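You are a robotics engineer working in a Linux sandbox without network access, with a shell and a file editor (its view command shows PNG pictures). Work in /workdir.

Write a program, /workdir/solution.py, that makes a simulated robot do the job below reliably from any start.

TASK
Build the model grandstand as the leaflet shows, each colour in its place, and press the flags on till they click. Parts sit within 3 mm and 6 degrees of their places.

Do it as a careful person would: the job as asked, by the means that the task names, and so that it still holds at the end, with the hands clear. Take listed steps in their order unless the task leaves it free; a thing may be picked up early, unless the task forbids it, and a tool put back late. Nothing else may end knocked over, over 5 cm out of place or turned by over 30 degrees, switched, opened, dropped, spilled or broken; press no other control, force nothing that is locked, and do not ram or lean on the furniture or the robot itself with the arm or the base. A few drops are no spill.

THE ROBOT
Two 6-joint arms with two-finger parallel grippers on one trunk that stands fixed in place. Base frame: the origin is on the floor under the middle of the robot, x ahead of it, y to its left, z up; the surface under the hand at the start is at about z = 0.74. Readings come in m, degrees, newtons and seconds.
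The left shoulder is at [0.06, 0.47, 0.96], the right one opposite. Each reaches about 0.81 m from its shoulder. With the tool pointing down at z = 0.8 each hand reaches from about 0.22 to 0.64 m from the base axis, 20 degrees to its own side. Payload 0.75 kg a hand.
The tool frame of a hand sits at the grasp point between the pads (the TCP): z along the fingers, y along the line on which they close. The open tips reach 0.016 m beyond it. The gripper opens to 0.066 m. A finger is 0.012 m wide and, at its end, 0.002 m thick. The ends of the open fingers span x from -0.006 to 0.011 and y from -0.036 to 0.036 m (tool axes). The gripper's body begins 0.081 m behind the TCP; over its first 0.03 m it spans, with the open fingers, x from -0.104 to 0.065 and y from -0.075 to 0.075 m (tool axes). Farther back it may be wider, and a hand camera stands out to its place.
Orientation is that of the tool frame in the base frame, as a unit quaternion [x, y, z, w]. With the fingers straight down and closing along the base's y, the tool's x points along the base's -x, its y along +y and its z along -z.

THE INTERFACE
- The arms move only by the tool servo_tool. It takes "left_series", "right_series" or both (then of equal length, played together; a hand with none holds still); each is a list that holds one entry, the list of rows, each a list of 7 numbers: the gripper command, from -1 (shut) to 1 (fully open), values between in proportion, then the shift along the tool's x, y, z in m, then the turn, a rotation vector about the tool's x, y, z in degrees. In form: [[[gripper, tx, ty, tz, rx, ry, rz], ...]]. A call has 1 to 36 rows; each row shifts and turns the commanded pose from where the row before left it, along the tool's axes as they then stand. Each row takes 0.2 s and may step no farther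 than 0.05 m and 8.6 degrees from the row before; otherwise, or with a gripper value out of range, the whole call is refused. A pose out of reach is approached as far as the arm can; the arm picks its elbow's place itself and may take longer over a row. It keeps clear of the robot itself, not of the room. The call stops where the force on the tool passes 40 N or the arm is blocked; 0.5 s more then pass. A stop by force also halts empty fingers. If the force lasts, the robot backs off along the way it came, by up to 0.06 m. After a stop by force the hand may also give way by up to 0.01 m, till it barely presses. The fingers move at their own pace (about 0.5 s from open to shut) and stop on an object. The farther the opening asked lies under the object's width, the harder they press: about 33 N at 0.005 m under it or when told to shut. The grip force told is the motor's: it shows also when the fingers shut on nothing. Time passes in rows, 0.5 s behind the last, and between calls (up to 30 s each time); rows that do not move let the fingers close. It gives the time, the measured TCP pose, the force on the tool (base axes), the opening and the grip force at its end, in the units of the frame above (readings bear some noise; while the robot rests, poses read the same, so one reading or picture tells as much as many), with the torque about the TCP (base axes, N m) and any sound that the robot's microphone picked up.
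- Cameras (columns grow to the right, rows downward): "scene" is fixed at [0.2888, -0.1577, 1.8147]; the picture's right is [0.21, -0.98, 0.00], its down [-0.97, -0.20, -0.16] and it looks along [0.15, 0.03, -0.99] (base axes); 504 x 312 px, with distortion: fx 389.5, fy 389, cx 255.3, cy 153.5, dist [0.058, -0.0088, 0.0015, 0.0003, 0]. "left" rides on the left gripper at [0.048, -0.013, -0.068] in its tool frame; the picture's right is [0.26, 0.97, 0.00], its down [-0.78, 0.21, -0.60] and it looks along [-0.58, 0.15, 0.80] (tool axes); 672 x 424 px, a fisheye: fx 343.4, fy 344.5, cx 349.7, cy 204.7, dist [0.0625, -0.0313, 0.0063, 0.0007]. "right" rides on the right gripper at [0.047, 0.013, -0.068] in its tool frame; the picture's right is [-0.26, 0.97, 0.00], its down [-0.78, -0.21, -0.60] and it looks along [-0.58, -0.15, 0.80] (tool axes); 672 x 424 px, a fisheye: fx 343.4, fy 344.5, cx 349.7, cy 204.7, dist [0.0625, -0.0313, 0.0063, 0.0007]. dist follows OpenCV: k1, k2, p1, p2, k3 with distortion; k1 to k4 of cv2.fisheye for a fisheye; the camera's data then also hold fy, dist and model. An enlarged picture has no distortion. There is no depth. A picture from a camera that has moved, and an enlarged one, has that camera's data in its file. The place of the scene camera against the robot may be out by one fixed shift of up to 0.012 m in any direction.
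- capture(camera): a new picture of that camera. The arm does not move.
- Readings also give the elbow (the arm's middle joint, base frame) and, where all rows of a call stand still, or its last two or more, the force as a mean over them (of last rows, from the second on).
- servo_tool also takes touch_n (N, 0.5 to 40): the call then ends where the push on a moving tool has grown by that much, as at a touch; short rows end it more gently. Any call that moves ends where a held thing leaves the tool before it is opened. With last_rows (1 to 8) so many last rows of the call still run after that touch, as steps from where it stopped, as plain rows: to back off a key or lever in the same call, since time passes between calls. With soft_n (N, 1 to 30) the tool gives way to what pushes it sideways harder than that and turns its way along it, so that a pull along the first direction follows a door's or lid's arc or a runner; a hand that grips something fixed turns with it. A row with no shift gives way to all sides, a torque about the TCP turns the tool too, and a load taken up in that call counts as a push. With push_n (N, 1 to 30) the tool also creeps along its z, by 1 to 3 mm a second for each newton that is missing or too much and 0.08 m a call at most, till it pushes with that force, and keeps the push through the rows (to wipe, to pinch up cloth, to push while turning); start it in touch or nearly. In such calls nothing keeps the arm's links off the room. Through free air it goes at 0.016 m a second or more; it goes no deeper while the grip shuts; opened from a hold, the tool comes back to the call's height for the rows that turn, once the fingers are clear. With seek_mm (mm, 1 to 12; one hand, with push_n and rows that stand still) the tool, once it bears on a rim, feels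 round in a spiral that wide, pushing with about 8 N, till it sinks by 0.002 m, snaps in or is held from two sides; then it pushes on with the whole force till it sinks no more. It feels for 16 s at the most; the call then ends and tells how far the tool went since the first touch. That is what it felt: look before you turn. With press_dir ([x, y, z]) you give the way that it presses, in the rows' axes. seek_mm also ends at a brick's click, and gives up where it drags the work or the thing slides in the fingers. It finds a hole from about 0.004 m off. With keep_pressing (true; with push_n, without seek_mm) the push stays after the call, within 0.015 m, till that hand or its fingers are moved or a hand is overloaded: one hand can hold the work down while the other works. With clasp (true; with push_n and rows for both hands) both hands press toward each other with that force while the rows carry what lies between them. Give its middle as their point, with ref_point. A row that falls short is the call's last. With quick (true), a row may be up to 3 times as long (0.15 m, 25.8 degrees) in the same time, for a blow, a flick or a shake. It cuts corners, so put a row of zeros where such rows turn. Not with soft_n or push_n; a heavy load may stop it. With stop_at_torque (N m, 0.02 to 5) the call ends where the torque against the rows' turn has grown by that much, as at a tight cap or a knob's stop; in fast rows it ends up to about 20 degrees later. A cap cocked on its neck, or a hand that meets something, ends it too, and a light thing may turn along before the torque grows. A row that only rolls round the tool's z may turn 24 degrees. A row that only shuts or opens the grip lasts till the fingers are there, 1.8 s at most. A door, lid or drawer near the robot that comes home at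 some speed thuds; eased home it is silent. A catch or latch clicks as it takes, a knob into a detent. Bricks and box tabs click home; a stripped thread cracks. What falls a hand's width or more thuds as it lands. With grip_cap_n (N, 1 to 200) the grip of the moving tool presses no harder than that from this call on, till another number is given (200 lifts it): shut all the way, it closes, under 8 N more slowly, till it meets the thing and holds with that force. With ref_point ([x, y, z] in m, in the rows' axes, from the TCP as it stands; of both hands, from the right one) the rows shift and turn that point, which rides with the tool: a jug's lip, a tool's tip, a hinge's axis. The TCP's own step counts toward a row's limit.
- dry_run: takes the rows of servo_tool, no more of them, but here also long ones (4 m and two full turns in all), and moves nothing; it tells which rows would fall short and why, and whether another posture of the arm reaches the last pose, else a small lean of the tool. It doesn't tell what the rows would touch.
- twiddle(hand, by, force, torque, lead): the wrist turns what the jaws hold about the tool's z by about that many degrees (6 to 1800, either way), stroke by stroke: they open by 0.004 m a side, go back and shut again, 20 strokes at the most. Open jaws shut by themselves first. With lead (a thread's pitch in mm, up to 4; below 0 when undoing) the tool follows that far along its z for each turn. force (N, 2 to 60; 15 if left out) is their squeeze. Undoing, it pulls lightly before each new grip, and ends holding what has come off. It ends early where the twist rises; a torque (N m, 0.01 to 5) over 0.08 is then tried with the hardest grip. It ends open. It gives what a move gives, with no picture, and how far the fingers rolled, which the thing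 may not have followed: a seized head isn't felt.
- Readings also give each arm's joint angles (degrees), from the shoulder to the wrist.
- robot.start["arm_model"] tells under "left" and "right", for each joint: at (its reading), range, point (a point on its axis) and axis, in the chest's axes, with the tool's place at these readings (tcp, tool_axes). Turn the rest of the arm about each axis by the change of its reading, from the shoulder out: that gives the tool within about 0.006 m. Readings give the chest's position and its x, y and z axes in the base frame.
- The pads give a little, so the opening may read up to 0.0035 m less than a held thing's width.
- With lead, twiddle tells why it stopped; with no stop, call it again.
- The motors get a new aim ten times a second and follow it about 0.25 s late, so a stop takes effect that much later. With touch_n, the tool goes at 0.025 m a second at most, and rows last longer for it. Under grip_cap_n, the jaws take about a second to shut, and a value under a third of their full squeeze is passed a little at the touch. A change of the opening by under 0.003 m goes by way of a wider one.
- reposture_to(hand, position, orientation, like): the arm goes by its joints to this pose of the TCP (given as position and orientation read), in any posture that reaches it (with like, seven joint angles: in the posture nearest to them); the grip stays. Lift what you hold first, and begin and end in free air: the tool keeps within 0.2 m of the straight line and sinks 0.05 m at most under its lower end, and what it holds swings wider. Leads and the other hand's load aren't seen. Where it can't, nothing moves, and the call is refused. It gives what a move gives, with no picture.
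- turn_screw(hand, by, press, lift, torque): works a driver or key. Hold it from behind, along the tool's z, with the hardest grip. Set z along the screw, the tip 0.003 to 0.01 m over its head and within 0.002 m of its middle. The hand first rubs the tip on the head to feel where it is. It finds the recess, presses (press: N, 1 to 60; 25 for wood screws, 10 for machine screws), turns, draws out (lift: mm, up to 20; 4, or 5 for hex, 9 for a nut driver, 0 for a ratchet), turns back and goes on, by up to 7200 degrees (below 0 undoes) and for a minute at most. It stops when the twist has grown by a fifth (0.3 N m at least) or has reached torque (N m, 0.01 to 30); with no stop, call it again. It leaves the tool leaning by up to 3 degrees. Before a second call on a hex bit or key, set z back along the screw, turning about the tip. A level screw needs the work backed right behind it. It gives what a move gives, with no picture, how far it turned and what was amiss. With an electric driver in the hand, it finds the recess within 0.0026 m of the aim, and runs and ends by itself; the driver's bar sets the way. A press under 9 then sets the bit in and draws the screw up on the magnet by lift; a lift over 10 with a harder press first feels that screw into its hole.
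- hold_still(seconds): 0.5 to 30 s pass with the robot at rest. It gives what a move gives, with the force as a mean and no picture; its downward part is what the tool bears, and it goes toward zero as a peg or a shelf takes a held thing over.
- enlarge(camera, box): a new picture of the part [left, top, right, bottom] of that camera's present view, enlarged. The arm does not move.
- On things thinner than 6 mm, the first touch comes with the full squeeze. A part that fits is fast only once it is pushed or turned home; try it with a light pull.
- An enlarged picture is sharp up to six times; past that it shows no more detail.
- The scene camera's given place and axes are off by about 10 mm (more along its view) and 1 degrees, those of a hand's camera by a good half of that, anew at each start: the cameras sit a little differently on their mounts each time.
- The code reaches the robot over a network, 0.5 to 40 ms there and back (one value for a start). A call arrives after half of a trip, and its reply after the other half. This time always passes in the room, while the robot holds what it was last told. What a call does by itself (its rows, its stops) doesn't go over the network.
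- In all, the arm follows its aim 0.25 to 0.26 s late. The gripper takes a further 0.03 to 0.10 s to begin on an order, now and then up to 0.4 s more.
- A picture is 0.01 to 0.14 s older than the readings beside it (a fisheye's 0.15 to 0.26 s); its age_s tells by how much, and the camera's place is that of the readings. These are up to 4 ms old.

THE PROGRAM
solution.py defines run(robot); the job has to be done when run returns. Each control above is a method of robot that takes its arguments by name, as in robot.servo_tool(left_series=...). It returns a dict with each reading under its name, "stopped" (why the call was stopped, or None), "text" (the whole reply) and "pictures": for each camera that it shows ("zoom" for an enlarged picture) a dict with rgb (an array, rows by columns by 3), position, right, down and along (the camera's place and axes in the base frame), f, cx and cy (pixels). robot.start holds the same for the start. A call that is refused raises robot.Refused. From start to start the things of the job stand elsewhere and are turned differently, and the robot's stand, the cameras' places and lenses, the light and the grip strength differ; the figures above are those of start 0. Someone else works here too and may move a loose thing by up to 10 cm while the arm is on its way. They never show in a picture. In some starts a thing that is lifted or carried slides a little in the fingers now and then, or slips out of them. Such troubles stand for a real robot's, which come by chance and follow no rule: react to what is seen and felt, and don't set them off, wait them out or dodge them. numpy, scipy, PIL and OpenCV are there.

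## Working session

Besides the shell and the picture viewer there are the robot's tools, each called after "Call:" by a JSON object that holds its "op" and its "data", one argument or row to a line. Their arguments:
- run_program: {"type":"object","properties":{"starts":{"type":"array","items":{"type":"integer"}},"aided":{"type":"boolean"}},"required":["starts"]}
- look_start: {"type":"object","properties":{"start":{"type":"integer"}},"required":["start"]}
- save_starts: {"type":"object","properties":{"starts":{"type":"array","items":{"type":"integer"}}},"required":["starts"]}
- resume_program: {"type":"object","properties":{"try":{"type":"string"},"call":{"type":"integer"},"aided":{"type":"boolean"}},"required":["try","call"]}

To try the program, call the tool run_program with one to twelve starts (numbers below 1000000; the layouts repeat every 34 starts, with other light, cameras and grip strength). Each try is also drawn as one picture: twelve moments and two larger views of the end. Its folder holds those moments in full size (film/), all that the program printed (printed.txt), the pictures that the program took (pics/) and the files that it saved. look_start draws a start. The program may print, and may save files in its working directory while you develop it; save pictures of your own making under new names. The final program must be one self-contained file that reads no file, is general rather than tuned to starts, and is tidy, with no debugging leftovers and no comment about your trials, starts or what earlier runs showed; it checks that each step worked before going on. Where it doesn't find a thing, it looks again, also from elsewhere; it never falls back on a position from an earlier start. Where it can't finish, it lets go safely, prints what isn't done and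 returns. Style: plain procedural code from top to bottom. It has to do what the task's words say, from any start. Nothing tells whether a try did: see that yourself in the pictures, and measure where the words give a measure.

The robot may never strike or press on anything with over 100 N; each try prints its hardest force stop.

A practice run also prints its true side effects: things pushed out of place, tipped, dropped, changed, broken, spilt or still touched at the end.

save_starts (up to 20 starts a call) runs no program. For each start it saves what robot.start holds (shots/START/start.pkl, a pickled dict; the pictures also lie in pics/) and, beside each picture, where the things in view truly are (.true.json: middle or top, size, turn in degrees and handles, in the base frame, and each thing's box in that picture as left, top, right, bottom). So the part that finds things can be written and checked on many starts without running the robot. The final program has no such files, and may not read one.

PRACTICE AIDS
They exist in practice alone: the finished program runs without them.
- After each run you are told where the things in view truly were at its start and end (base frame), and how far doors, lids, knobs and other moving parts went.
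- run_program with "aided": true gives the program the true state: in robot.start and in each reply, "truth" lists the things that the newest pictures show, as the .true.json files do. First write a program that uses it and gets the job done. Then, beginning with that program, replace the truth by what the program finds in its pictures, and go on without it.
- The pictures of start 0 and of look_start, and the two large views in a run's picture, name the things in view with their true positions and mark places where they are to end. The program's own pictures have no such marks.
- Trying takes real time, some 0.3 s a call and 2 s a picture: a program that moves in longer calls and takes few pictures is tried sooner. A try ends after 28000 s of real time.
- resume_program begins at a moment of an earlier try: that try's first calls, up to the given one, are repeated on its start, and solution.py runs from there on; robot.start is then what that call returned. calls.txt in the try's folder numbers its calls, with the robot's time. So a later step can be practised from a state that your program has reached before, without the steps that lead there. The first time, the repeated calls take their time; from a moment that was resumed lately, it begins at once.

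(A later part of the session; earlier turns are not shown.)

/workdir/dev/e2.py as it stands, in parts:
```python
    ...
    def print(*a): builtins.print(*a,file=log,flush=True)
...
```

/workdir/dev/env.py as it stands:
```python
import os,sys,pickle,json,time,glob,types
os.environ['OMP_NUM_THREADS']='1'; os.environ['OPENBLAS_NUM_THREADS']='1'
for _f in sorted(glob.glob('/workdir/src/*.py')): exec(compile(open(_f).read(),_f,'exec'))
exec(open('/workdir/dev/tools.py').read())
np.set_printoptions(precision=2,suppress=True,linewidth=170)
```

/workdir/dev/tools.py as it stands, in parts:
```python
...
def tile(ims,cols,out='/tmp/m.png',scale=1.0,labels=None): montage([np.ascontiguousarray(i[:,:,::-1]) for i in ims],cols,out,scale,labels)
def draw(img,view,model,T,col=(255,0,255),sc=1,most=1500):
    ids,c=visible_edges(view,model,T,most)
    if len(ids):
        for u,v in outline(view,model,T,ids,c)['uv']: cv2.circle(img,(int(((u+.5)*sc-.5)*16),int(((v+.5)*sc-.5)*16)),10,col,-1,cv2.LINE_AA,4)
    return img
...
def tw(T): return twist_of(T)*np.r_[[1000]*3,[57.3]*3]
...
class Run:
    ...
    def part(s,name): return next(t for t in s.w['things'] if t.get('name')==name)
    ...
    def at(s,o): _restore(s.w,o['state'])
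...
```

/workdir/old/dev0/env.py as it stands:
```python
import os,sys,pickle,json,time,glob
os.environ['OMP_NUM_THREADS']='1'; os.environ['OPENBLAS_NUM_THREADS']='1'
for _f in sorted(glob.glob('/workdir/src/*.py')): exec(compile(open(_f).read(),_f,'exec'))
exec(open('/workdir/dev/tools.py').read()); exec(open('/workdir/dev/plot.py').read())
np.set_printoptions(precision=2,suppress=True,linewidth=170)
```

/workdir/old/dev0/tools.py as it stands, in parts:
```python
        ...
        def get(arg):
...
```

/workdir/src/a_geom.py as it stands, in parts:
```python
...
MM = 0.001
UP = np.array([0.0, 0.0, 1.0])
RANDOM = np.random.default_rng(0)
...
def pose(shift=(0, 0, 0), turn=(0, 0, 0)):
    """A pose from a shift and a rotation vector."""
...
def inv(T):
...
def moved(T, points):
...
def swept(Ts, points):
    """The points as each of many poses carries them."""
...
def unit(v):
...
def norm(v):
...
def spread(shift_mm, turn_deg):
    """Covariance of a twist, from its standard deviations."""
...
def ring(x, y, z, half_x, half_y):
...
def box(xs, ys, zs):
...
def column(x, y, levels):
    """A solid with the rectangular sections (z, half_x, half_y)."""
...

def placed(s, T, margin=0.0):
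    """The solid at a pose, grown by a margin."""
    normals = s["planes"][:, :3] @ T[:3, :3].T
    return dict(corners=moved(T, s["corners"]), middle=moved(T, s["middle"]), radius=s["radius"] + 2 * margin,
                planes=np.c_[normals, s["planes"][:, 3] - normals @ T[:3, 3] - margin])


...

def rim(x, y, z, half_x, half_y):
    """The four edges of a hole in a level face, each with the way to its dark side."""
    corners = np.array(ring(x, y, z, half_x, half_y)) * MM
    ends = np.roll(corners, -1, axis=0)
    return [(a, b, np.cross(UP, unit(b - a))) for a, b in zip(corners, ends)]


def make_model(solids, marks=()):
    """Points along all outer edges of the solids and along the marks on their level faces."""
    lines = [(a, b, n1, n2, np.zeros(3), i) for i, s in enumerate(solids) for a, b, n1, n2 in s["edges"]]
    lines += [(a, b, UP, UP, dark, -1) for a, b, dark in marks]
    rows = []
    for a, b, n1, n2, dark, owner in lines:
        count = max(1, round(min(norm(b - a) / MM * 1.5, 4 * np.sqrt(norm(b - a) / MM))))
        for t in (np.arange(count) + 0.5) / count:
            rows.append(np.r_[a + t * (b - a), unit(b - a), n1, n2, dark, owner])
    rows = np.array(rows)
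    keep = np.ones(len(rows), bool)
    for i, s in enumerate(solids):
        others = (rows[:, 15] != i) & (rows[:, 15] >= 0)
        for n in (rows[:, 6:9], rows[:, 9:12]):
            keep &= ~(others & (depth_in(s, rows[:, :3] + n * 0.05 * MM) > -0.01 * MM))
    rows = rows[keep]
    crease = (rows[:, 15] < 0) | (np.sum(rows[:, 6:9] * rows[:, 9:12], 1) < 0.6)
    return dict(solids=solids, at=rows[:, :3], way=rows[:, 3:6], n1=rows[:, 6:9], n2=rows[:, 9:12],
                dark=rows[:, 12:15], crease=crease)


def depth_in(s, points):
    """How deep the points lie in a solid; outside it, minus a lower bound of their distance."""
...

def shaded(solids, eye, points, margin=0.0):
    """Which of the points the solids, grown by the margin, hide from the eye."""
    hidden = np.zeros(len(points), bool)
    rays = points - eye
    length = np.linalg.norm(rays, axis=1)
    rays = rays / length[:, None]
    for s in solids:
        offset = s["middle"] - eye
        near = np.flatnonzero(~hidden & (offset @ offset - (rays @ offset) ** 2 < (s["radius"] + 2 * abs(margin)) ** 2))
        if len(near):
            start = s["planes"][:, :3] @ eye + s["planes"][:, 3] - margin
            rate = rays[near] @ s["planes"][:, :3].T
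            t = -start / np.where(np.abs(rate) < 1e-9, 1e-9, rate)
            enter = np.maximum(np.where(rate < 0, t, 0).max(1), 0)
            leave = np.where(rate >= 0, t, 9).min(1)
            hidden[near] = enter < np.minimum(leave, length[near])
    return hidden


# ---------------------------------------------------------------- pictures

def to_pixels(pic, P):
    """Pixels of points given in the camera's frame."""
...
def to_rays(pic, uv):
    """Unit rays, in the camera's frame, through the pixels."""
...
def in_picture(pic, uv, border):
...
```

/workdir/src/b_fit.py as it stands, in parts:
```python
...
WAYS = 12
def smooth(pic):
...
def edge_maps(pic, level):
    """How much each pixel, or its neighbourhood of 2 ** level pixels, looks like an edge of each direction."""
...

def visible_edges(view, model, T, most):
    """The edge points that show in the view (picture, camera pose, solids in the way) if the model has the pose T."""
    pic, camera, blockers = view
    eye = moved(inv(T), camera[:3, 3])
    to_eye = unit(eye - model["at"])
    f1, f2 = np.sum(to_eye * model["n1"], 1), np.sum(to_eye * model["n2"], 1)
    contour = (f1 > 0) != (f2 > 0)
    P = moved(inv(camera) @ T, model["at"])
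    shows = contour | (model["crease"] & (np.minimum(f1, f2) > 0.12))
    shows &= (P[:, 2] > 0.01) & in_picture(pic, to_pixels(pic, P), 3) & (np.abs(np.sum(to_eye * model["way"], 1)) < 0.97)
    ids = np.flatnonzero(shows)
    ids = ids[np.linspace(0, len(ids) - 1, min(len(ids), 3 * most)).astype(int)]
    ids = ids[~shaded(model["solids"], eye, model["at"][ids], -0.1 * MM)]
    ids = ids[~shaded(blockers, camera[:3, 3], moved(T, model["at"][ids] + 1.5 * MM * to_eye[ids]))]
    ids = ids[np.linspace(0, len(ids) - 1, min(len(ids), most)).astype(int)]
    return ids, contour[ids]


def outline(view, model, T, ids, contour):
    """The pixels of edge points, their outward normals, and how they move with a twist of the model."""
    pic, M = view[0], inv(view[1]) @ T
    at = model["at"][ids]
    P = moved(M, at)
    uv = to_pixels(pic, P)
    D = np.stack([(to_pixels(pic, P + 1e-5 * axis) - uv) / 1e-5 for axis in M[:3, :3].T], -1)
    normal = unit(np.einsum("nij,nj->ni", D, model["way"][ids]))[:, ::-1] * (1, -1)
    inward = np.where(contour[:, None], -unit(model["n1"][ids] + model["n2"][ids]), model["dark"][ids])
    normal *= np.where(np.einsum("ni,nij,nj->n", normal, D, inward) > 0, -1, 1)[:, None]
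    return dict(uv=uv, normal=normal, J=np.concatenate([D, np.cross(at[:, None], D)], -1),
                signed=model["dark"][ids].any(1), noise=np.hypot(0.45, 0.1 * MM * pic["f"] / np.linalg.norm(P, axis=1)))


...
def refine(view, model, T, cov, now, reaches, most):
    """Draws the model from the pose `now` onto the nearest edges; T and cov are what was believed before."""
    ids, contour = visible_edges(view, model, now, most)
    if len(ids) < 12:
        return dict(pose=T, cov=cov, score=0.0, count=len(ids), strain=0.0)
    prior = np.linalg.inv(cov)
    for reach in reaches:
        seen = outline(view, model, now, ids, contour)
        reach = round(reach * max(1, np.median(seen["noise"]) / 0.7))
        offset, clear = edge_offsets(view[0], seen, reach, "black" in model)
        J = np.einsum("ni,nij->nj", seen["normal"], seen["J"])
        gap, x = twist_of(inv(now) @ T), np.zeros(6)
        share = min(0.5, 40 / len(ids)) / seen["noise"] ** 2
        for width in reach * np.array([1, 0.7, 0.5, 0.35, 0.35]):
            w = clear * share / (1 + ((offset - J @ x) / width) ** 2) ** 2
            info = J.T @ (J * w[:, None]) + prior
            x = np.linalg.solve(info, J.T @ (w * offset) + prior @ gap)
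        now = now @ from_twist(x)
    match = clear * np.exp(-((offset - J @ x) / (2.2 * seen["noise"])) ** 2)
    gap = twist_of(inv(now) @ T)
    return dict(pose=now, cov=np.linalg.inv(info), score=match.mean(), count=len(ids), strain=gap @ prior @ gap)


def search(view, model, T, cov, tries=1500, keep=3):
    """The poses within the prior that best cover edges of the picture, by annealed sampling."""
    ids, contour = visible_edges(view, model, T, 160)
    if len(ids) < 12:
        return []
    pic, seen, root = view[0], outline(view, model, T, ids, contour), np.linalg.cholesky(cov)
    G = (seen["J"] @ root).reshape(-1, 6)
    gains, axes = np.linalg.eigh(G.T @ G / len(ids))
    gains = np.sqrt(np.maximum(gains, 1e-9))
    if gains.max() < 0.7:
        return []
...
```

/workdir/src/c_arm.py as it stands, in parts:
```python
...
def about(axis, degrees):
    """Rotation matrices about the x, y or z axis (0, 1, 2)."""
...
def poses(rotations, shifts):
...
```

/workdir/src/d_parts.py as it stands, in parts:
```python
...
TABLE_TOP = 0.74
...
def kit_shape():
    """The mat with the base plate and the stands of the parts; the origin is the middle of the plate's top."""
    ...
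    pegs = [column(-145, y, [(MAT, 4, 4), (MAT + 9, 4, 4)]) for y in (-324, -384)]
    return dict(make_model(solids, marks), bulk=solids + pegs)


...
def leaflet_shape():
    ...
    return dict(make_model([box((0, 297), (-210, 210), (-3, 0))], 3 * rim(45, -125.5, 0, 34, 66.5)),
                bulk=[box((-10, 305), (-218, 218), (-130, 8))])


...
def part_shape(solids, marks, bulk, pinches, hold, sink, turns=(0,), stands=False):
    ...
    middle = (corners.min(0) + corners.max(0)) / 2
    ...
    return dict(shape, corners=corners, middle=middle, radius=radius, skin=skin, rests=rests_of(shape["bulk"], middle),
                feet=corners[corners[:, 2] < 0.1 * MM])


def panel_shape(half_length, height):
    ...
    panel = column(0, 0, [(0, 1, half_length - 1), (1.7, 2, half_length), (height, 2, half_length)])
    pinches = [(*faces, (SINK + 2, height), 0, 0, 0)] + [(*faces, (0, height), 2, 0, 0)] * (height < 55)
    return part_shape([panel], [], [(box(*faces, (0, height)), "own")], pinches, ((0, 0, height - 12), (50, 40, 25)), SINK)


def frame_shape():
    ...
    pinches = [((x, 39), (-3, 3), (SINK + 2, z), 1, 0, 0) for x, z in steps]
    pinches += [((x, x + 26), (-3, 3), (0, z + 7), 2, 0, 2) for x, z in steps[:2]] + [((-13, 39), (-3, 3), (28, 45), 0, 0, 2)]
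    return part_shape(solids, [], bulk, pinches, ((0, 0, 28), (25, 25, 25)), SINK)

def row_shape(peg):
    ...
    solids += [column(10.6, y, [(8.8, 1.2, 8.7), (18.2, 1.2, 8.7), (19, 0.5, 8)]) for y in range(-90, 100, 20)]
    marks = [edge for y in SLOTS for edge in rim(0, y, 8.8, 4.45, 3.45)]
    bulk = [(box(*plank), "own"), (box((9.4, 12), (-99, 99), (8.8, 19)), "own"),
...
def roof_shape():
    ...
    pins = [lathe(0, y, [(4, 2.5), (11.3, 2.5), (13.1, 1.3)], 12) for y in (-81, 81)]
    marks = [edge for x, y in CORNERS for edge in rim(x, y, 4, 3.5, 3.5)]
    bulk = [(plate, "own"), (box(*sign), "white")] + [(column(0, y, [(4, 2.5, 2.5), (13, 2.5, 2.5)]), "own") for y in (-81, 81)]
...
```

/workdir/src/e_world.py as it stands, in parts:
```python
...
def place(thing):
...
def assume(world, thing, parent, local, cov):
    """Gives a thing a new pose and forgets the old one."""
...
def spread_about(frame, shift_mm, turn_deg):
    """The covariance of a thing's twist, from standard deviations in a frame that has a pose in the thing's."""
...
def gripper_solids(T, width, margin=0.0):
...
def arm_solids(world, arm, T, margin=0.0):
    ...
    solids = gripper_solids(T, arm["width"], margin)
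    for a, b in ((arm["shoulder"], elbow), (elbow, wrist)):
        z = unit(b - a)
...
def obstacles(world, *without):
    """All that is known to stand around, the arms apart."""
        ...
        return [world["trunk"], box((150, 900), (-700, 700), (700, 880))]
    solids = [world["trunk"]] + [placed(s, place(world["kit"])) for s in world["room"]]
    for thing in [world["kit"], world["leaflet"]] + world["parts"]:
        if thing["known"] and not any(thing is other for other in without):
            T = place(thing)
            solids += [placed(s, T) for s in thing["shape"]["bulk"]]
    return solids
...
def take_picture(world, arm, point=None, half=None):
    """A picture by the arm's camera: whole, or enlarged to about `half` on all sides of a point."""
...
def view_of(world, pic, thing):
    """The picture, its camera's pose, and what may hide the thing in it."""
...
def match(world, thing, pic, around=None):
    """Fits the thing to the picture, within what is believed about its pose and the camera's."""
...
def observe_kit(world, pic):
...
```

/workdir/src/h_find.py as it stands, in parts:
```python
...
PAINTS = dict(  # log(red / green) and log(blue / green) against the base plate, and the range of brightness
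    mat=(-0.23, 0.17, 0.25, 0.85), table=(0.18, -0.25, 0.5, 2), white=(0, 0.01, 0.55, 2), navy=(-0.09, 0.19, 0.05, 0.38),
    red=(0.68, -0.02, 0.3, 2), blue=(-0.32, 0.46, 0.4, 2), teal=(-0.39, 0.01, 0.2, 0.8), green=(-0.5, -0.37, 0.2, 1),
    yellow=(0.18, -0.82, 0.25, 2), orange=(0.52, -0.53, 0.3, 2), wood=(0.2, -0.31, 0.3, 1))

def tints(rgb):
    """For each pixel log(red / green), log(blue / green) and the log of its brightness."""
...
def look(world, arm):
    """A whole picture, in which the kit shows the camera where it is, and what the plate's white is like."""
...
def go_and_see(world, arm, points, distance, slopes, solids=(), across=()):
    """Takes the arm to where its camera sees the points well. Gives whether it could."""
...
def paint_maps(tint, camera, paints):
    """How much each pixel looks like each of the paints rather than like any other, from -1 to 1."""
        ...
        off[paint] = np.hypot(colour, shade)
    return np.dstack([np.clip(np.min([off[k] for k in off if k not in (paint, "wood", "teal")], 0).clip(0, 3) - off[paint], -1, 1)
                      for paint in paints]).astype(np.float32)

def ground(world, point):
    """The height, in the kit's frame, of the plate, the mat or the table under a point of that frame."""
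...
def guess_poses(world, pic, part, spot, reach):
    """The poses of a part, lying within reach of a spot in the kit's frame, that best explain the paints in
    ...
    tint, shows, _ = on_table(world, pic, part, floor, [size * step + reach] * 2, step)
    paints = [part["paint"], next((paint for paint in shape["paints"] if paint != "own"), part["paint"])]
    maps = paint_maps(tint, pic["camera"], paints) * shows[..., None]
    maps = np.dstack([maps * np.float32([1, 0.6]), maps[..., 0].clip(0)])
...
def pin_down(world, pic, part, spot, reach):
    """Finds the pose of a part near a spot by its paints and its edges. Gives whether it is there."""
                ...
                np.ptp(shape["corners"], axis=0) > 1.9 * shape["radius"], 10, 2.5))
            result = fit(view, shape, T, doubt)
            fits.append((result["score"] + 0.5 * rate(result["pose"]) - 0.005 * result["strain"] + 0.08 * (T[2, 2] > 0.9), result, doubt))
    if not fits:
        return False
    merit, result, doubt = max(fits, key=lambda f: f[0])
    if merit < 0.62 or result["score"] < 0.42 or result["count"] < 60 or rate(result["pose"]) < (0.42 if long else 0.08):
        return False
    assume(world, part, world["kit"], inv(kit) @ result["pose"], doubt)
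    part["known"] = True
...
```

View /tmp/m.png

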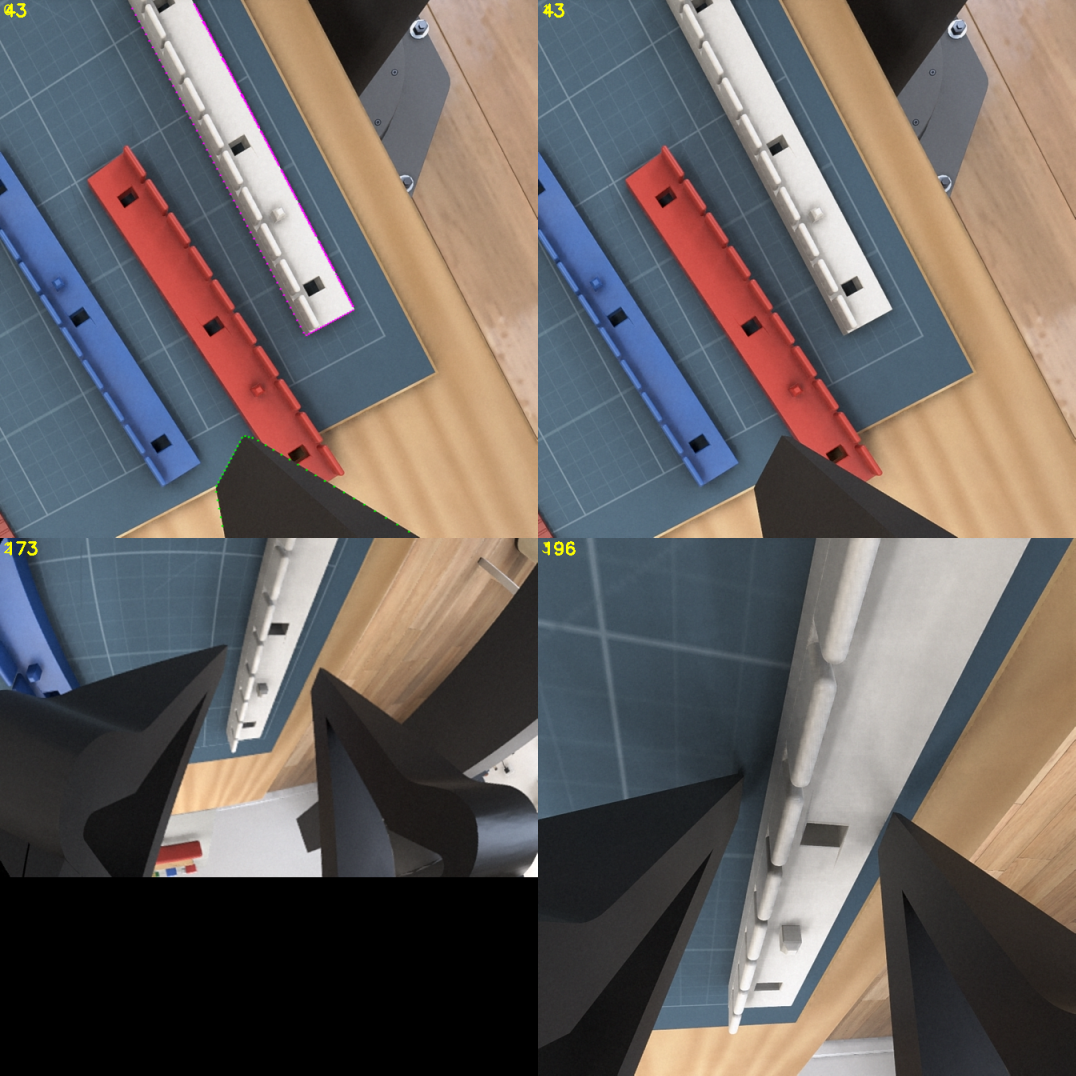

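```bash
cd /workdir && ls runs/021_start12/pics/*.png | wc -l; ls runs/020_start1/pics/*.png | wc -l; awk '{print $4}' runs/021_start12/calls.txt | sort | uniq -c; ls runs/021_start12/pics/*.png | sed 's/.*\///' | head -20 | tr '\n' ' '; nproc; uptime; du -sh runs; df -h /workdir | tail -1; python dev/v.py 21 9 $(grep 'fit.* R kit' runs/021_start9/log.txt | awk '$1>60{print $4":"}' | head -1)  2>&1 | tail -1; grep 'fit' runs/021_start9/log.txt | awk '$1>55' | head -5 | cut -c1-120; grep -c . runs/021_start9/calls.txt; sed -n '60,75p' runs/021_start9/calls.txt | tr '\n' ';'
```

```text
90
174
     29 capture
     58 enlarge
    115 servo_tool
000_left.png 000_right.png 000_scene.png 006_right.png 008_right.png 010_right.png 011_right.png 014_right.png 016_right.png 019_right.png 021_right.png 022_right.png 026_left.png 027_left.png 030_left.png 032_left.png 035_left.png 037_left.png 041_right.png 042_zoom.png 2
 21:54:22 up  3:07,  0 users,  load average: 0.08, 0.13, 0.20
1.5G	runs
/dev/vda        252G  3.2G   79G   4% /
  56   94.3   fit 56 R kit score 0.78 n 196 strain 0.2 d [ 0.11 -0.16 -0.02 -0.05  0.08 -0.03] sd [0.13 0.06 0.46 0.15 0
  56   94.3   fit 56 R left frame score 0.78 n 306 strain 0.8 d [ 0.13 -0.05 -0.06 -0.08 -0.16 -0.16] sd [0.15 0.1  0.19
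  63  105.6   fit 63 R kit score 0.70 n 500 strain 0.2 d [-0.68  0.7  -0.8   0.02  0.09  0.05] sd [0.18 0.34 0.94 0.13 0
  65  109.2   fit 65 L kit score 0.86 n 189 strain 0.2 d [-0.5   0.2   0.58 -0.08  0.07  0.04] sd [0.45 0.24 0.74 0.17 0
  67  112.2   fit 67 R kit score 0.73 n 500 strain 0.2 d [-0.37  0.05 -0.75 -0.04 -0.01  0.02] sd [0.23 0.24 0.94 0.16 0
123
60 100.2 s servo_tool;61 101.3 s servo_tool;62 105.6 s servo_tool;63 105.6 s capture;64 109.2 s servo_tool;65 109.2 s capture;66 112.2 s servo_tool;67 112.2 s capture;68 115.0 s servo_tool;69 115.0 s capture;70 118.6 s servo_tool;71 118.6 s capture;72 122.4 s servo_tool;73 122.4 s capture;74 126.4 s servo_tool;75 126.5 s capture;
```

```bash
cd /workdir && python - <<'E'
p='src/a_geom.py'; s=open(p).read()
s=s.replace('''def rim(x, y, z, half_x, half_y):
    """The four edges of a hole in a level face, each with the way to its dark side."""
    corners = np.array(ring(x, y, z, half_x, half_y)) * MM
    ends = np.roll(corners, -1, axis=0)
    return [(a, b, np.cross(UP, unit(b - a))) for a, b in zip(corners, ends)]
''','''def rim(x, y, z, half_x, half_y, facing=UP):
    """The four edges of a hole in a level face, each with the face's normal and the way to its dark side."""
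    corners = np.array(ring(x, y, z, half_x, half_y)) * MM
    ends = np.roll(corners, -1, axis=0)
    return [(a, b, facing, np.cross(UP, unit(b - a))) for a, b in zip(corners, ends)]
''')
s=s.replace("lines += [(a, b, UP, UP, dark, -1) for a, b, dark in marks]","lines += [(a, b, facing, facing, dark, -1) for a, b, facing, dark in marks]")
s=s.replace("rows.append(np.r_[a + t * (b - a), unit(b - a), n1, n2, dark, owner])","rows.append(np.r_[a + t * (b - a), unit(b - a), n1, n2, dark, owner, norm(b - a) / count])")
s=s.replace("dark=rows[:, 12:15], crease=crease)","dark=rows[:, 12:15], length=rows[:, 16], crease=crease)")
open(p,'w').write(s)
p='src/b_fit.py'; s=open(p).read()
s=s.replace('''    """The edge points that show in the view (picture, camera pose, solids in the way) if the model has the pose T."""''','''    """The edge points that show in the view (picture, camera pose, solids in the way) if the model has the pose T,
    which of them lie on its contour, and the length of edge that each stands for."""''')
s=s.replace('''    ids = np.flatnonzero(shows)
    ids = ids[np.linspace(0, len(ids) - 1, min(len(ids), 3 * most)).astype(int)]
''','''    ids, thinning = thinned(np.flatnonzero(shows), 3 * most)
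''').replace('''    ids = ids[np.linspace(0, len(ids) - 1, min(len(ids), most)).astype(int)]
    return ids, contour[ids]
''','''    ids, further = thinned(ids, most)
    return ids, contour[ids], model["length"][ids] * thinning * further
''')
s=s.replace("def visible_edges(",'''def thinned(ids, most):
    return ids[np.linspace(0, len(ids) - 1, min(len(ids), most)).astype(int)], max(1, len(ids) / most)


def visible_edges(''')
s=s.replace("    ids, contour = visible_edges(view, model, now, most)","    ids, contour, length = visible_edges(view, model, now, most)")
s=s.replace("score=0.0, count=len(ids), strain=0.0)","score=0.0, count=len(ids), strain=0.0, explains=0.0)")
s=s.replace("score=match.mean(), count=len(ids), strain=gap @ prior @ gap)","score=match.mean(), count=len(ids), strain=gap @ prior @ gap,\n                explains=(match - 0.4) @ (length * seen[\"scale\"]))")
s=s.replace("    ids, contour = visible_edges(view, model, T, 160)","    ids, contour, _ = visible_edges(view, model, T, 160)")
s=s.replace('''    normal = unit(np.einsum("nij,nj->ni", D, model["way"][ids]))[:, ::-1] * (1, -1)
''','''    along = np.einsum("nij,nj->ni", D, model["way"][ids])
    normal = unit(along)[:, ::-1] * (1, -1)
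''').replace('''J=np.concatenate([D, np.cross(at[:, None], D)], -1),
''','''J=np.concatenate([D, np.cross(at[:, None], D)], -1), scale=np.linalg.norm(along, axis=1),
''')
open(p,'w').write(s)
p='src/d_parts.py'; s=open(p).read()
s=s.replace("for edge in rim(0, y, 8.8, 4.45, 3.45)]","for edge in rim(0, y, 8.8, 4.45, 3.45) + rim(0, y, 0, 4.45, 3.45, -UP)]")
s=s.replace("for edge in rim(x, y, 4, 3.5, 3.5)]","for edge in rim(x, y, 4, 3.5, 3.5) + rim(x, y, 0, 3.5, 3.5, -UP)]")
open(p,'w').write(s)
p='dev/tools.py'; s=open(p).read()
s=s.replace("ids,c=visible_edges","ids,c,_=visible_edges"); open(p,'w').write(s)
E
cat > /tmp/p.py <<'E'
exec(open('/workdir/dev/env.py').read())
_fit=fit
def fit(*a,**k):
    r=_fit(*a,**k); FL.append(r); return r
for run,st in eval(sys.argv[1]):
    R=Run(run,st); w=R.w
    for o in R.obs:
        if o.get('pin') and (len(sys.argv)<3 or sys.argv[2] in o['pin']):
            pic=R.pic(o['index']); part=R.part(o['pin']); FL=[]; part['known']=False
            g,rate=guess_poses(w,pic,part,o['spot'],12*MM)
            ok=pin_down(w,pic,part,o['spot'],12*MM)
            print(run,st,o['index'],o['pin'][:9],ok,np.round(tw(part['local'])).astype(int).tolist() if ok else '','|',' '.join('(%d s%.2f r%.2f e%d)'%(np.degrees(np.arccos(r['pose'][2,2])),r['score'],rate(r['pose']),r['explains']) for r in FL[:len(FL)-ok]))
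E
python /tmp/p.py '[(21,12),(21,2)]'
```

```text
21 12 34 left flag True [-114, -394, -18, 0, 0, -33] | (0 s0.86 r0.33 e523) (0 s0.70 r0.13 e187)
21 12 35 right fla True [-97, -115, -18, 0, 0, -45] | (0 s0.87 r0.24 e401)
21 12 36 yellow fi True [-55, -471, -25, 0, 1, -178] | (8 s0.31 r0.00 e-55) (0 s0.64 r0.18 e174) (4 s0.23 r-0.00 e-114) (2 s0.24 r0.08 e-133) (12 s0.29 r0.17 e-89) (13 s0.28 r-0.32 e-86)
21 12 37 green fig True [-121, 48, -18, -1, 1, 83] | (3 s0.42 r0.42 e-5) (0 s0.60 r0.41 e189) (96 s0.27 r-0.26 e-146) (4 s0.29 r0.33 e-99) (107 s0.20 r0.09 e-137) (2 s0.31 r0.27 e-114)
21 12 38 orange fi True [-192, -94, -19, 0, 0, 40] | (0 s0.67 r0.26 e287) (6 s0.23 r-0.14 e-166) (3 s0.27 r0.15 e-118) (7 s0.26 r-0.44 e-159) (1 s0.23 r0.12 e-203) (2 s0.24 r0.03 e-175)
21 12 41 roof True [107, 351, -18, 0, 0, 3] | (0 s0.84 r0.73 e753)
21 12 42 red row True [-106, 353, -17, 0, 1, -175] | (10 s0.42 r0.79 e55) (0 s0.65 r0.74 e458) (98 s0.47 r0.75 e126) (90 s0.33 r0.75 e34) (83 s0.32 r0.49 e-151) (161 s0.68 r0.78 e345)
21 12 43 white row True [-159, 280, -18, 0, -1, 0] | (0 s0.71 r0.75 e912) (13 s0.51 r0.75 e497) (88 s0.33 r0.76 e-53) (92 s0.44 r0.76 e230) (157 s0.80 r0.75 e733) (101 s0.50 r0.34 e207)
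21 12 44 blue row True [-49, 314, -18, 0, -1, 4] | (0 s0.75 r0.78 e788) (3 s0.68 r0.78 e763) (87 s0.45 r0.73 e292) (100 s0.33 r0.78 e-148) (92 s0.41 r0.66 e-107) (69 s0.28 r0.69 e-155)
21 12 188 white row True [-170, 281, -9, 0, 180, 0] | (1 s0.74 r0.73 e739) (5 s0.56 r0.73 e422) (97 s0.35 r0.73 e-46) (82 s0.40 r0.71 e134) (96 s0.48 r0.37 e-14) (179 s0.97 r0.74 e581)
21 2 32 white row True [-170, 179, -19, 0, 0, -165] | (0 s0.70 r0.55 e750) (90 s0.41 r0.51 e97) (157 s0.68 r0.53 e554) (13 s0.47 r0.54 e266) (70 s0.38 r0.52 e77) (89 s0.33 r0.52 e-125)
21 2 33 yellow fi True [-95, -91, -16, 0, 0, -176] | (0 s0.56 r0.22 e129) (0 s0.33 r0.24 e-101) (9 s0.29 r0.18 e-120) (5 s0.22 r0.14 e-229) (85 s0.18 r0.08 e-225) (1 s0.22 r0.17 e-234)
21 2 34 green fig True [-93, 19, -18, -2, 0, -76] | (11 s0.25 r0.24 e-138) (1 s0.50 r0.21 e81) (12 s0.27 r0.22 e-166) (0 s0.25 r0.23 e-151) (10 s0.22 r0.20 e-161) (6 s0.20 r0.08 e-204)
21 2 35 orange fi True [183, -233, -25, 1, 1, 76] | (0 s0.75 r0.21 e221) (6 s0.32 r0.07 e-45) (7 s0.27 r-0.16 e-90) (5 s0.29 r-0.09 e-59) (6 s0.29 r0.07 e-72) (7 s0.27 r0.10 e-79)
21 2 38 roof True [58, 280, -18, 0, 0, 0] | (0 s0.86 r0.74 e803)
21 2 39 blue row True [-50, 280, -18, 0, -1, 0] | (0 s0.71 r0.81 e755) (3 s0.52 r0.80 e552) (100 s0.32 r0.78 e-205) (90 s0.30 r0.75 e-277) (87 s0.39 r0.74 e213) (69 s0.31 r0.79 e-196)
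21 2 42 left flag True [-172, -237, -18, 0, 0, -173] | (0 s0.88 r0.22 e283)
21 2 47 red row True [-104, 281, -18, 0, -1, 0] | (0 s0.62 r0.75 e718) (93 s0.35 r0.73 e81) (99 s0.33 r0.27 e-135) (9 s0.45 r0.74 e286) (99 s0.34 r0.72 e-206) (162 s0.63 r0.72 e525)
21 2 48 right fla True [-88, -41, -18, 0, 0, -7] | (0 s0.83 r0.36 e559) (59 s0.26 r0.18 e-97) (98 s0.34 r0.24 e-51)
```

```bash
cd /workdir && python - <<'E'
p='src/a_geom.py'; s=open(p).read()
a=s.index("def shaded"); b=s.index("# ---------------------------------------------------------------- pictures")
s=s[:a]+'''def first_hits(solids, eye, rays, margin=0.0):
    """How far each unit ray from the eye goes till it meets one of the solids, grown by the margin, and which."""
    far, which = np.full(len(rays), 1e3), np.full(len(rays), -1)
    for k, s in enumerate(solids):
        offset = s["middle"] - eye
        near = np.flatnonzero(offset @ offset - (rays @ offset) ** 2 < (s["radius"] + 2 * abs(margin)) ** 2)
        if len(near):
            start = s["planes"][:, :3] @ eye + s["planes"][:, 3] - margin
            rate = rays[near] @ s["planes"][:, :3].T
            t = -start / np.where(np.abs(rate) < 1e-9, 1e-9, rate)
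            enter = np.maximum(np.where(rate < 0, t, 0).max(1), 0)
            hit = enter < np.minimum(np.where(rate >= 0, t, 1e3).min(1), far[near])
            far[near[hit]], which[near[hit]] = enter[hit], k
    return far, which


def shaded(solids, eye, points, margin=0.0):
    """Which of the points the solids, grown by the margin, hide from the eye."""
    return first_hits(solids, eye, unit(points - eye), margin)[0] < np.linalg.norm(points - eye, axis=1)


'''+s[b:]
s=s.replace('''def placed(s, T, margin=0.0):
    """The solid at a pose, grown by a margin."""''','''def placed(s, T, margin=0.0, paint=None):
    """The solid at a pose, grown by a margin."""''')
s=s.replace("planes=np.c_[normals, s[\"planes\"][:, 3] - normals @ T[:3, 3] - margin])","planes=np.c_[normals, s[\"planes\"][:, 3] - normals @ T[:3, 3] - margin], paint=paint)")
s=s.replace('''def rim(''','''def scattered(solids, count):
    """Random points on the outer faces of the solids, their normals and which solid each lies on."""
    hulls = [ConvexHull(s["corners"]) for s in solids]
    faces = np.concatenate([hull.points[hull.simplices] for hull in hulls])
    areas = np.linalg.norm(np.cross(faces[:, 1] - faces[:, 0], faces[:, 2] - faces[:, 0]), axis=1)
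    ids = np.searchsorted(np.cumsum(areas), (np.arange(count) + 0.5) / count * areas.sum())
    points = np.einsum("ni,nij->nj", RANDOM.dirichlet((1, 1, 1), count), faces[ids])
    normals = np.concatenate([hull.equations[:, :3] for hull in hulls])[ids]
    owners = np.repeat(np.arange(len(hulls)), [len(hull.simplices) for hull in hulls])[ids]
    outer = np.all([depth_in(s, points + 0.2 * MM * normals) < 0 for s in solids], 0)
    return points[outer], normals[outer], owners[outer]


def rim(''')
open(p,'w').write(s)

p='src/d_parts.py'; s=open(p).read()
s=s.replace("return dict(make_model(solids, marks), bulk=solids + pegs)",'return dict(make_model(solids, marks), bulk=solids + pegs, paints=["white"] + ["mat"] * (len(solids + pegs) - 1))')
s=s.replace("bulk=[box((-10, 305), (-218, 218), (-130, 8))])",'bulk=[box((-10, 305), (-218, 218), (-130, 8))], paints=["any"])')
s=s.replace("[(*faces, (0, height), 2, 0, 0)] * (height < 55)","[((-6, 6), faces[1], (0, height), 2, 0, 3)] * (height < 55)")
s=s.replace("[((x, x + 26), (-3, 3), (0, z + 7), 2, 0, 2) for x, z in steps[:2]] + [((-13, 39), (-3, 3), (28, 45), 0, 0, 2)]","[((x + 7, x + 19), (-6.5, 6.5), (0, z + 7), 2, 0, 3) for x, z in steps[:2]]\n    pinches += [((-13, 39), (-6.5, 6.5), (28, 45), 0, 0, 3), ((13, 39), (-6.5, 6.5), (45, 62), 0, 0, 3)]")
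open(p,'w').write(s)

p='src/e_world.py'; s=open(p).read()
s=s.replace('''    solids = [world["trunk"]] + [placed(s, place(world["kit"])) for s in world["room"]]''','''    solids = [placed(world["trunk"], np.eye(4))] + [placed(s, place(world["kit"]), 0, paint) for s, paint in zip(world["room"], ("wood", "any"))]''')
s=s.replace('''            T = place(thing)
            solids += [placed(s, T) for s in thing["shape"]["bulk"]]''','''            T, shape = place(thing), thing["shape"]
            solids += [placed(s, T, 0, thing["paint"] if paint == "own" else paint) for s, paint in zip(shape["bulk"], shape["paints"])]''')
open(p,'w').write(s)

p='src/h_find.py'; s=open(p).read()
s=s.replace("mat=(-0.23, 0.17, 0.25, 0.85), table=(0.18, -0.25, 0.5, 2),","mat=(-0.23, 0.17, 0.25, 0.85), wood=(0.19, -0.27, 0.35, 2),").replace(", orange=(0.52, -0.53, 0.3, 2), wood=(0.2, -0.31, 0.3, 1))",", orange=(0.52, -0.53, 0.3, 2))")
s=s.replace('if k not in (paint, "wood", "teal")]','if k not in (paint, "teal")]')
a=s.index("            result = fit(view, shape, T, doubt)"); b=s.index("    assume(world, part, world[\"kit\"], inv(kit) @ result")
s=s[:a]+'''            result = fit(view, shape, T, doubt)
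            fits.append(dict(result, doubt=doubt, painted=rate(result["pose"])))
    most = max([result["explains"] for result in fits] + [50])
    best = max(fits, default=None, key=lambda r: r["explains"] / most + 0.5 * r["painted"] - 0.005 * r["strain"] + 0.1 * r["pose"][2, 2])
    if not best or best["score"] < max(0.42, 0.56 - 0.5 * best["painted"]) or best["count"] < 60 or best["painted"] < (0.42 if long else 0.08):
        return False
'''+s[b:].replace('inv(kit) @ result["pose"], doubt)','inv(kit) @ best["pose"], best["doubt"])')
open(p,'w').write(s)
E
cat > src/h_hunt.py <<'E'


# ---------------------------------------------------------------- finding a part that has fallen

def evidence(view, solids, part):
    """What a picture has to say about a missing part, at a quarter of its size: the distance to the known solids,
    and how much each pixel looks like the part's own and other paint where these wouldn't show anyway."""
    pic, camera, _ = view
    rgb = cv2.resize(smooth(pic), None, fx=0.25, fy=0.25, interpolation=cv2.INTER_AREA)
    uv = np.moveaxis(np.indices(rgb.shape[:2])[::-1], 0, -1) * 4 + 1.5
    far, which = first_hits(solids, camera[:3, 3], to_rays(pic, uv).reshape(-1, 3) @ camera[:3, :3].T, 1 * MM)
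    expected = np.array([str(s["paint"]) for s in solids] + ["any"])[which].reshape(rgb.shape[:2])
    maps = paint_maps(tints(rgb), pic["camera"], paints_of(part))
    for k, paint in enumerate(paints_of(part)):
        maps[..., k] = np.where(np.isin(expected, (paint, "any", "None")), maps[..., k].clip(None, 0), maps[..., k])
    return dict(view=view, far=far.reshape(rgb.shape[:2]), maps=maps)


def rating(part, evidences, Ts, blur, edges):
    """How well each of many poses of the part explains the paints in the pictures and, with some weight, their edges."""
    shape, total = part["shape"], np.zeros(len(Ts))
    points, normals, owners = shape["scatter"]
    other = np.array([paint != "own" for paint in shape["paints"]], int)[owners]
    ids = thinned(np.arange(len(shape["at"])), 200)[0]
    for each in evidences:
        pic, camera, _ = each["view"]
        M, scale = (inv(camera) @ Ts).astype(np.float32), pic["f"] / norm(moved(inv(camera), Ts[0, :3, 3]))
        eyes = -np.einsum("nji,nj->ni", M[:, :3, :3], M[:, :3, 3])

        def projected(at):
            P = swept(M, at.astype(np.float32))
            uv = to_pixels(pic, P)
            u, v = np.moveaxis(np.clip(uv / 4, 0, np.array(each["far"].shape[::-1]) - 1).astype(int), -1, 0)
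            return uv, u, v, in_picture(pic, uv, 2) & (np.sqrt(np.einsum("nij,nij->ni", P, P)) < each["far"][v, u] + 5 * MM)

        def facing(at, normal):
            return (eyes @ normal.T - np.sum(at * normal, 1)) / np.linalg.norm(eyes, axis=1, keepdims=True)

        _, u, v, shows = projected(points)
        maps = cv2.GaussianBlur(each["maps"], (0, 0), blur * scale / 4)
        total += 4 * np.mean(maps[v, u, other] * shows * facing(points, normals).clip(0), 1)
        if edges:
            at, level = shape["at"][ids], int(np.clip(np.log2(blur * scale / 1.5), 0, 3))
            uv, _, _, shows = projected(at)
            f1, f2 = facing(at, shape["n1"][ids]), facing(at, shape["n2"][ids])
            shows &= ((f1 > 0) != (f2 > 0)) | (shape["crease"][ids] & (np.minimum(f1, f2) > 0.12))
            along = to_pixels(pic, swept(M, (at + 2 * MM * shape["way"][ids]).astype(np.float32))) - uv
            way = np.round(np.arctan2(along[..., 0], -along[..., 1]) / np.pi * WAYS).astype(int) % WAYS
            maps = edge_maps(pic, level)
            u, v = np.moveaxis(np.clip(uv / 2 ** level + 0.5, 0, np.array(maps.shape[:0:-1]) - 1).astype(int), -1, 0)
            total += edges * 2 * ((maps[way, v, u] / 255 - 0.3) * shows) @ shape["length"][ids] / shape["length"][ids].sum()
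    return total / len(evidences)


def tumbled(part, solids, centre, reach, count):
    """Random poses in which the part may have come to lie on the solids, with its middle within reach of a centre."""
    shape, step = part["shape"], 3 * MM
    size = int((reach + shape["radius"]) / step) + 2
    eye = centre + 100 * UP
    grid = centre + np.dstack([np.moveaxis(np.indices((2 * size + 1,) * 2) - size, 0, -1) * step, np.zeros((2 * size + 1,) * 2)])
    heights = eye[2] - first_hits(solids, eye, unit(grid.reshape(-1, 3) - eye), -1.5 * MM)[0].reshape(grid.shape[:2]) + 1.5 * MM
    rests = np.array([rest[:3, :3] for rest in shape["rests"]] + [np.eye(3)])
    lean = RANDOM.normal(size=(count, 3)) * RANDOM.choice([0.02, 0.2, 0.6], (count, 1))
    R = Rotation.from_rotvec(lean).as_matrix() @ about(2, RANDOM.uniform(0, 360, count)) @ rests[RANDOM.integers(len(rests), size=count)]
    Ts = poses(R, np.c_[RANDOM.uniform(-reach, reach, (count, 2)), np.zeros(count)]) @ pose(-shape["middle"])
    skin = swept(Ts.astype(np.float32), shape["skin"][thinned(np.arange(len(shape["skin"])), 80)[0]].astype(np.float32))
    i, j = np.moveaxis(np.round(skin[..., :2] / step).astype(int) + size, -1, 0)
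    Ts[:, :3, 3] += np.c_[np.tile(centre[:2], (count, 1)), (heights[i, j].clip(TABLE_TOP) - skin[..., 2]).max(1)]
    return Ts


def likeliest(part, evidences, solids, centre, reach):
    """Distinct poses near a centre that explain the pictures well, best first: the best of many random ones,
    each improved by random steps."""
    shape = part["shape"]
    middle, coarse = pose(shape["middle"]), 1.5 * MM + shape["radius"] / 25
    for span in (reach, 0.25 * shape["radius"] + 3 * MM):
        Ts = tumbled(part, solids, centre, span, 12000)
        merit = np.concatenate([rating(part, evidences, some_Ts, coarse + span / 60, 0) for some_Ts in np.split(Ts, 6)])
        Ts, kept = Ts[np.argsort(-merit)[:1500]], []
        while len(Ts) and len(kept) < 16:
            kept.append(Ts[0])
            Ts = Ts[np.linalg.norm(swept(Ts, shape["corners"]) - moved(Ts[0], shape["corners"]), axis=2).max(1) > 0.6 * shape["radius"]]
        Ts = np.array(kept)
        for size in np.geomspace(2 * coarse, 0.6 * MM, 12):
            steps = RANDOM.normal(size=(len(Ts) * 70, 6)) * size * RANDOM.uniform(0.1, 1.2, (len(Ts) * 70, 1))
            steps[::70] = 0
            steps = poses(Rotation.from_rotvec(steps[:, 3:] / shape["levers"]).as_matrix(), steps[:, :3])
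            Ts = (Ts @ middle)[:, None] @ steps.reshape(-1, 70, 4, 4) @ inv(middle)
            merit = rating(part, evidences, Ts.reshape(-1, 4, 4), 0.7 * size, 1).reshape(-1, 70)
            Ts, merit = Ts[np.arange(len(Ts)), merit.argmax(1)], merit.max(1)
        Ts = Ts[np.argsort(-merit)]
        centre = moved(Ts[0], shape["middle"])
    return Ts


def fit_in_all(part, views, T):
    """Fits the part to several views in turn."""
    cov, results = spread_about(pose(part["shape"]["middle"]), 2, np.degrees(2.5 * MM / part["shape"]["levers"])), []
    for view in views * 2:
        results.append(fit(view, part["shape"], T, cov + spread(0.4, 0.2), spread(1e-3, 1e-3) if len(results) >= len(views) else None))
        T, cov = results[-1]["pose"], results[-1]["cov"]
    shown = [result for result in results[len(views):] if result["count"] >= 40]
    return dict(pose=T, explains=sum(result["explains"] for result in shown),
                score=np.median([result["score"] for result in shown]) if len(shown) > 1 else 0.0)


def hunt(world, part, centre):
    """Looks from several sides for a part that lies, in any way, not far from a point. Gives whether it was found."""
    kit, radius, seen, sights = world["kit"], part["shape"]["radius"], [], []
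    centre, reach = np.r_[centre[:2], place(kit)[2, 3]], 0.11
    for slopes in ((70, 85, 55), (50, 65, 38), (60, 45, 80), (45, 60, 35)):
        arms = sorted(world["arms"], key=lambda arm: norm(arm["shoulder"] - centre))
        points = centre + np.array(list(itertools.product((-1, 0, 1), (-1, 0, 1), (0.1,)))) * (0.5 * reach + 0.4 * radius)
        unseen = [column(*centre[:2] / MM, [(centre[2] / MM + z, 100, 100) for z in (-60, -59)])]
        arm = next((arm for arm in arms if go_and_see(world, arm, points, 0.13 + 1.1 * reach + 0.6 * radius, slopes, unseen, sights)), None)
        if arm is None:
            continue
        look(world, arm)
        pic = take_picture(world, arm, centre, reach + radius)
        observe_kit(world, pic)
        view, solids = view_of(world, pic, part), obstacles(world, part)
        sights.append(unit(centre - view[1][:3, 3]))
        hands = [s for each in world["arms"] for s in gripper_solids(place(each["hand"]), each["width"])[:8 if each is arm else None]]
        seen.append((evidence(view, solids + hands, part), inv(place(kit)) @ view[1]))
        evidences = [dict(each, view=(each["view"][0], place(kit) @ camera, each["view"][2])) for each, camera in seen]
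        if len(seen) < 2:
            continue
        fits = [fit_in_all(part, [each["view"] for each in evidences], T) for T in likeliest(part, evidences, solids, centre, reach)[:6]]
        painted = rating(part, evidences, np.array([result["pose"] for result in fits]), 1 * MM, 0)
        most = max([result["explains"] for result in fits] + [50])
        best = np.argmax([result["explains"] / most for result in fits] + painted)
        if fits[best]["score"] > 0.5 and painted[best] > -0.1:
            assume(world, part, kit, inv(place(kit)) @ fits[best]["pose"], spread_about(pose(part["shape"]["middle"]), 1, 1.5))
            part["known"] = True
            return True
    return False
E
python - <<'E'
p='/workdir/src/d_parts.py'; s=open(p).read()
s=s.replace('''                feet=corners[corners[:, 2] < 0.1 * MM])''','''                feet=corners[corners[:, 2] < 0.1 * MM], scatter=scattered(shape["bulk"], 160),
                levers=np.linalg.norm(np.cross((corners - middle)[:, None], np.eye(3)), axis=-1).max(0))''')
open(p,'w').write(s)
p='/workdir/src/h_find.py'; s=open(p).read()
s=s.replace('''    paints = [part["paint"], next((paint for paint in shape["paints"] if paint != "own"), part["paint"])]
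    maps = paint_maps(tint, pic["camera"], paints) *''','''    maps = paint_maps(tint, pic["camera"], paints_of(part)) *''')
s=s.replace('''def ground(''','''def paints_of(part):
    """A part's own paint and its other one."""
    return [part["paint"], next((paint for paint in part["shape"]["paints"] if paint != "own"), part["paint"])]


def ground(''')
open(p,'w').write(s)
E
sed -i "s/'|',' '.join.*/)/" /tmp/p.py; python /tmp/p.py '[(21,12),(21,2)]' | awk '{printf "%s; ", $0} NR%2==0{print ""}'
```

```text
21 12 34 left flag True [-114, -394, -18, 0, 0, -33]; 21 12 35 right fla True [-97, -115, -18, 0, 0, -45]; 
21 12 36 yellow fi True [-54, -471, -25, 0, 1, -178]; 21 12 37 green fig True [-121, 48, -18, -1, 1, 83]; 
21 12 38 orange fi True [-192, -94, -19, 0, 0, 40]; 21 12 41 roof True [107, 351, -18, 0, 0, 3]; 
21 12 42 red row True [-106, 353, -17, 0, 0, -175]; 21 12 43 white row True [-159, 280, -18, 0, -1, 0]; 
21 12 44 blue row True [-49, 314, -18, 0, -1, 4]; 21 12 188 white row True [-170, 281, -19, 0, -1, 0]; 
21 2 32 white row True [-170, 179, -19, 0, 0, -165]; 21 2 33 yellow fi True [-95, -91, -16, 0, 0, -176]; 
21 2 34 green fig True [-93, 19, -18, -2, 0, -76]; 21 2 35 orange fi True [183, -233, -25, 1, 1, 76]; 
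21 2 38 roof True [58, 280, -18, 0, 0, 0]; 21 2 39 blue row True [-50, 280, -18, 0, -1, 0]; 
21 2 42 left flag True [-172, -237, -18, 0, 0, -173]; 21 2 47 red row True [-104, 281, -18, 0, -1, 0]; 
21 2 48 right fla True [-88, -41, -18, 0, 0, -7]; 
```

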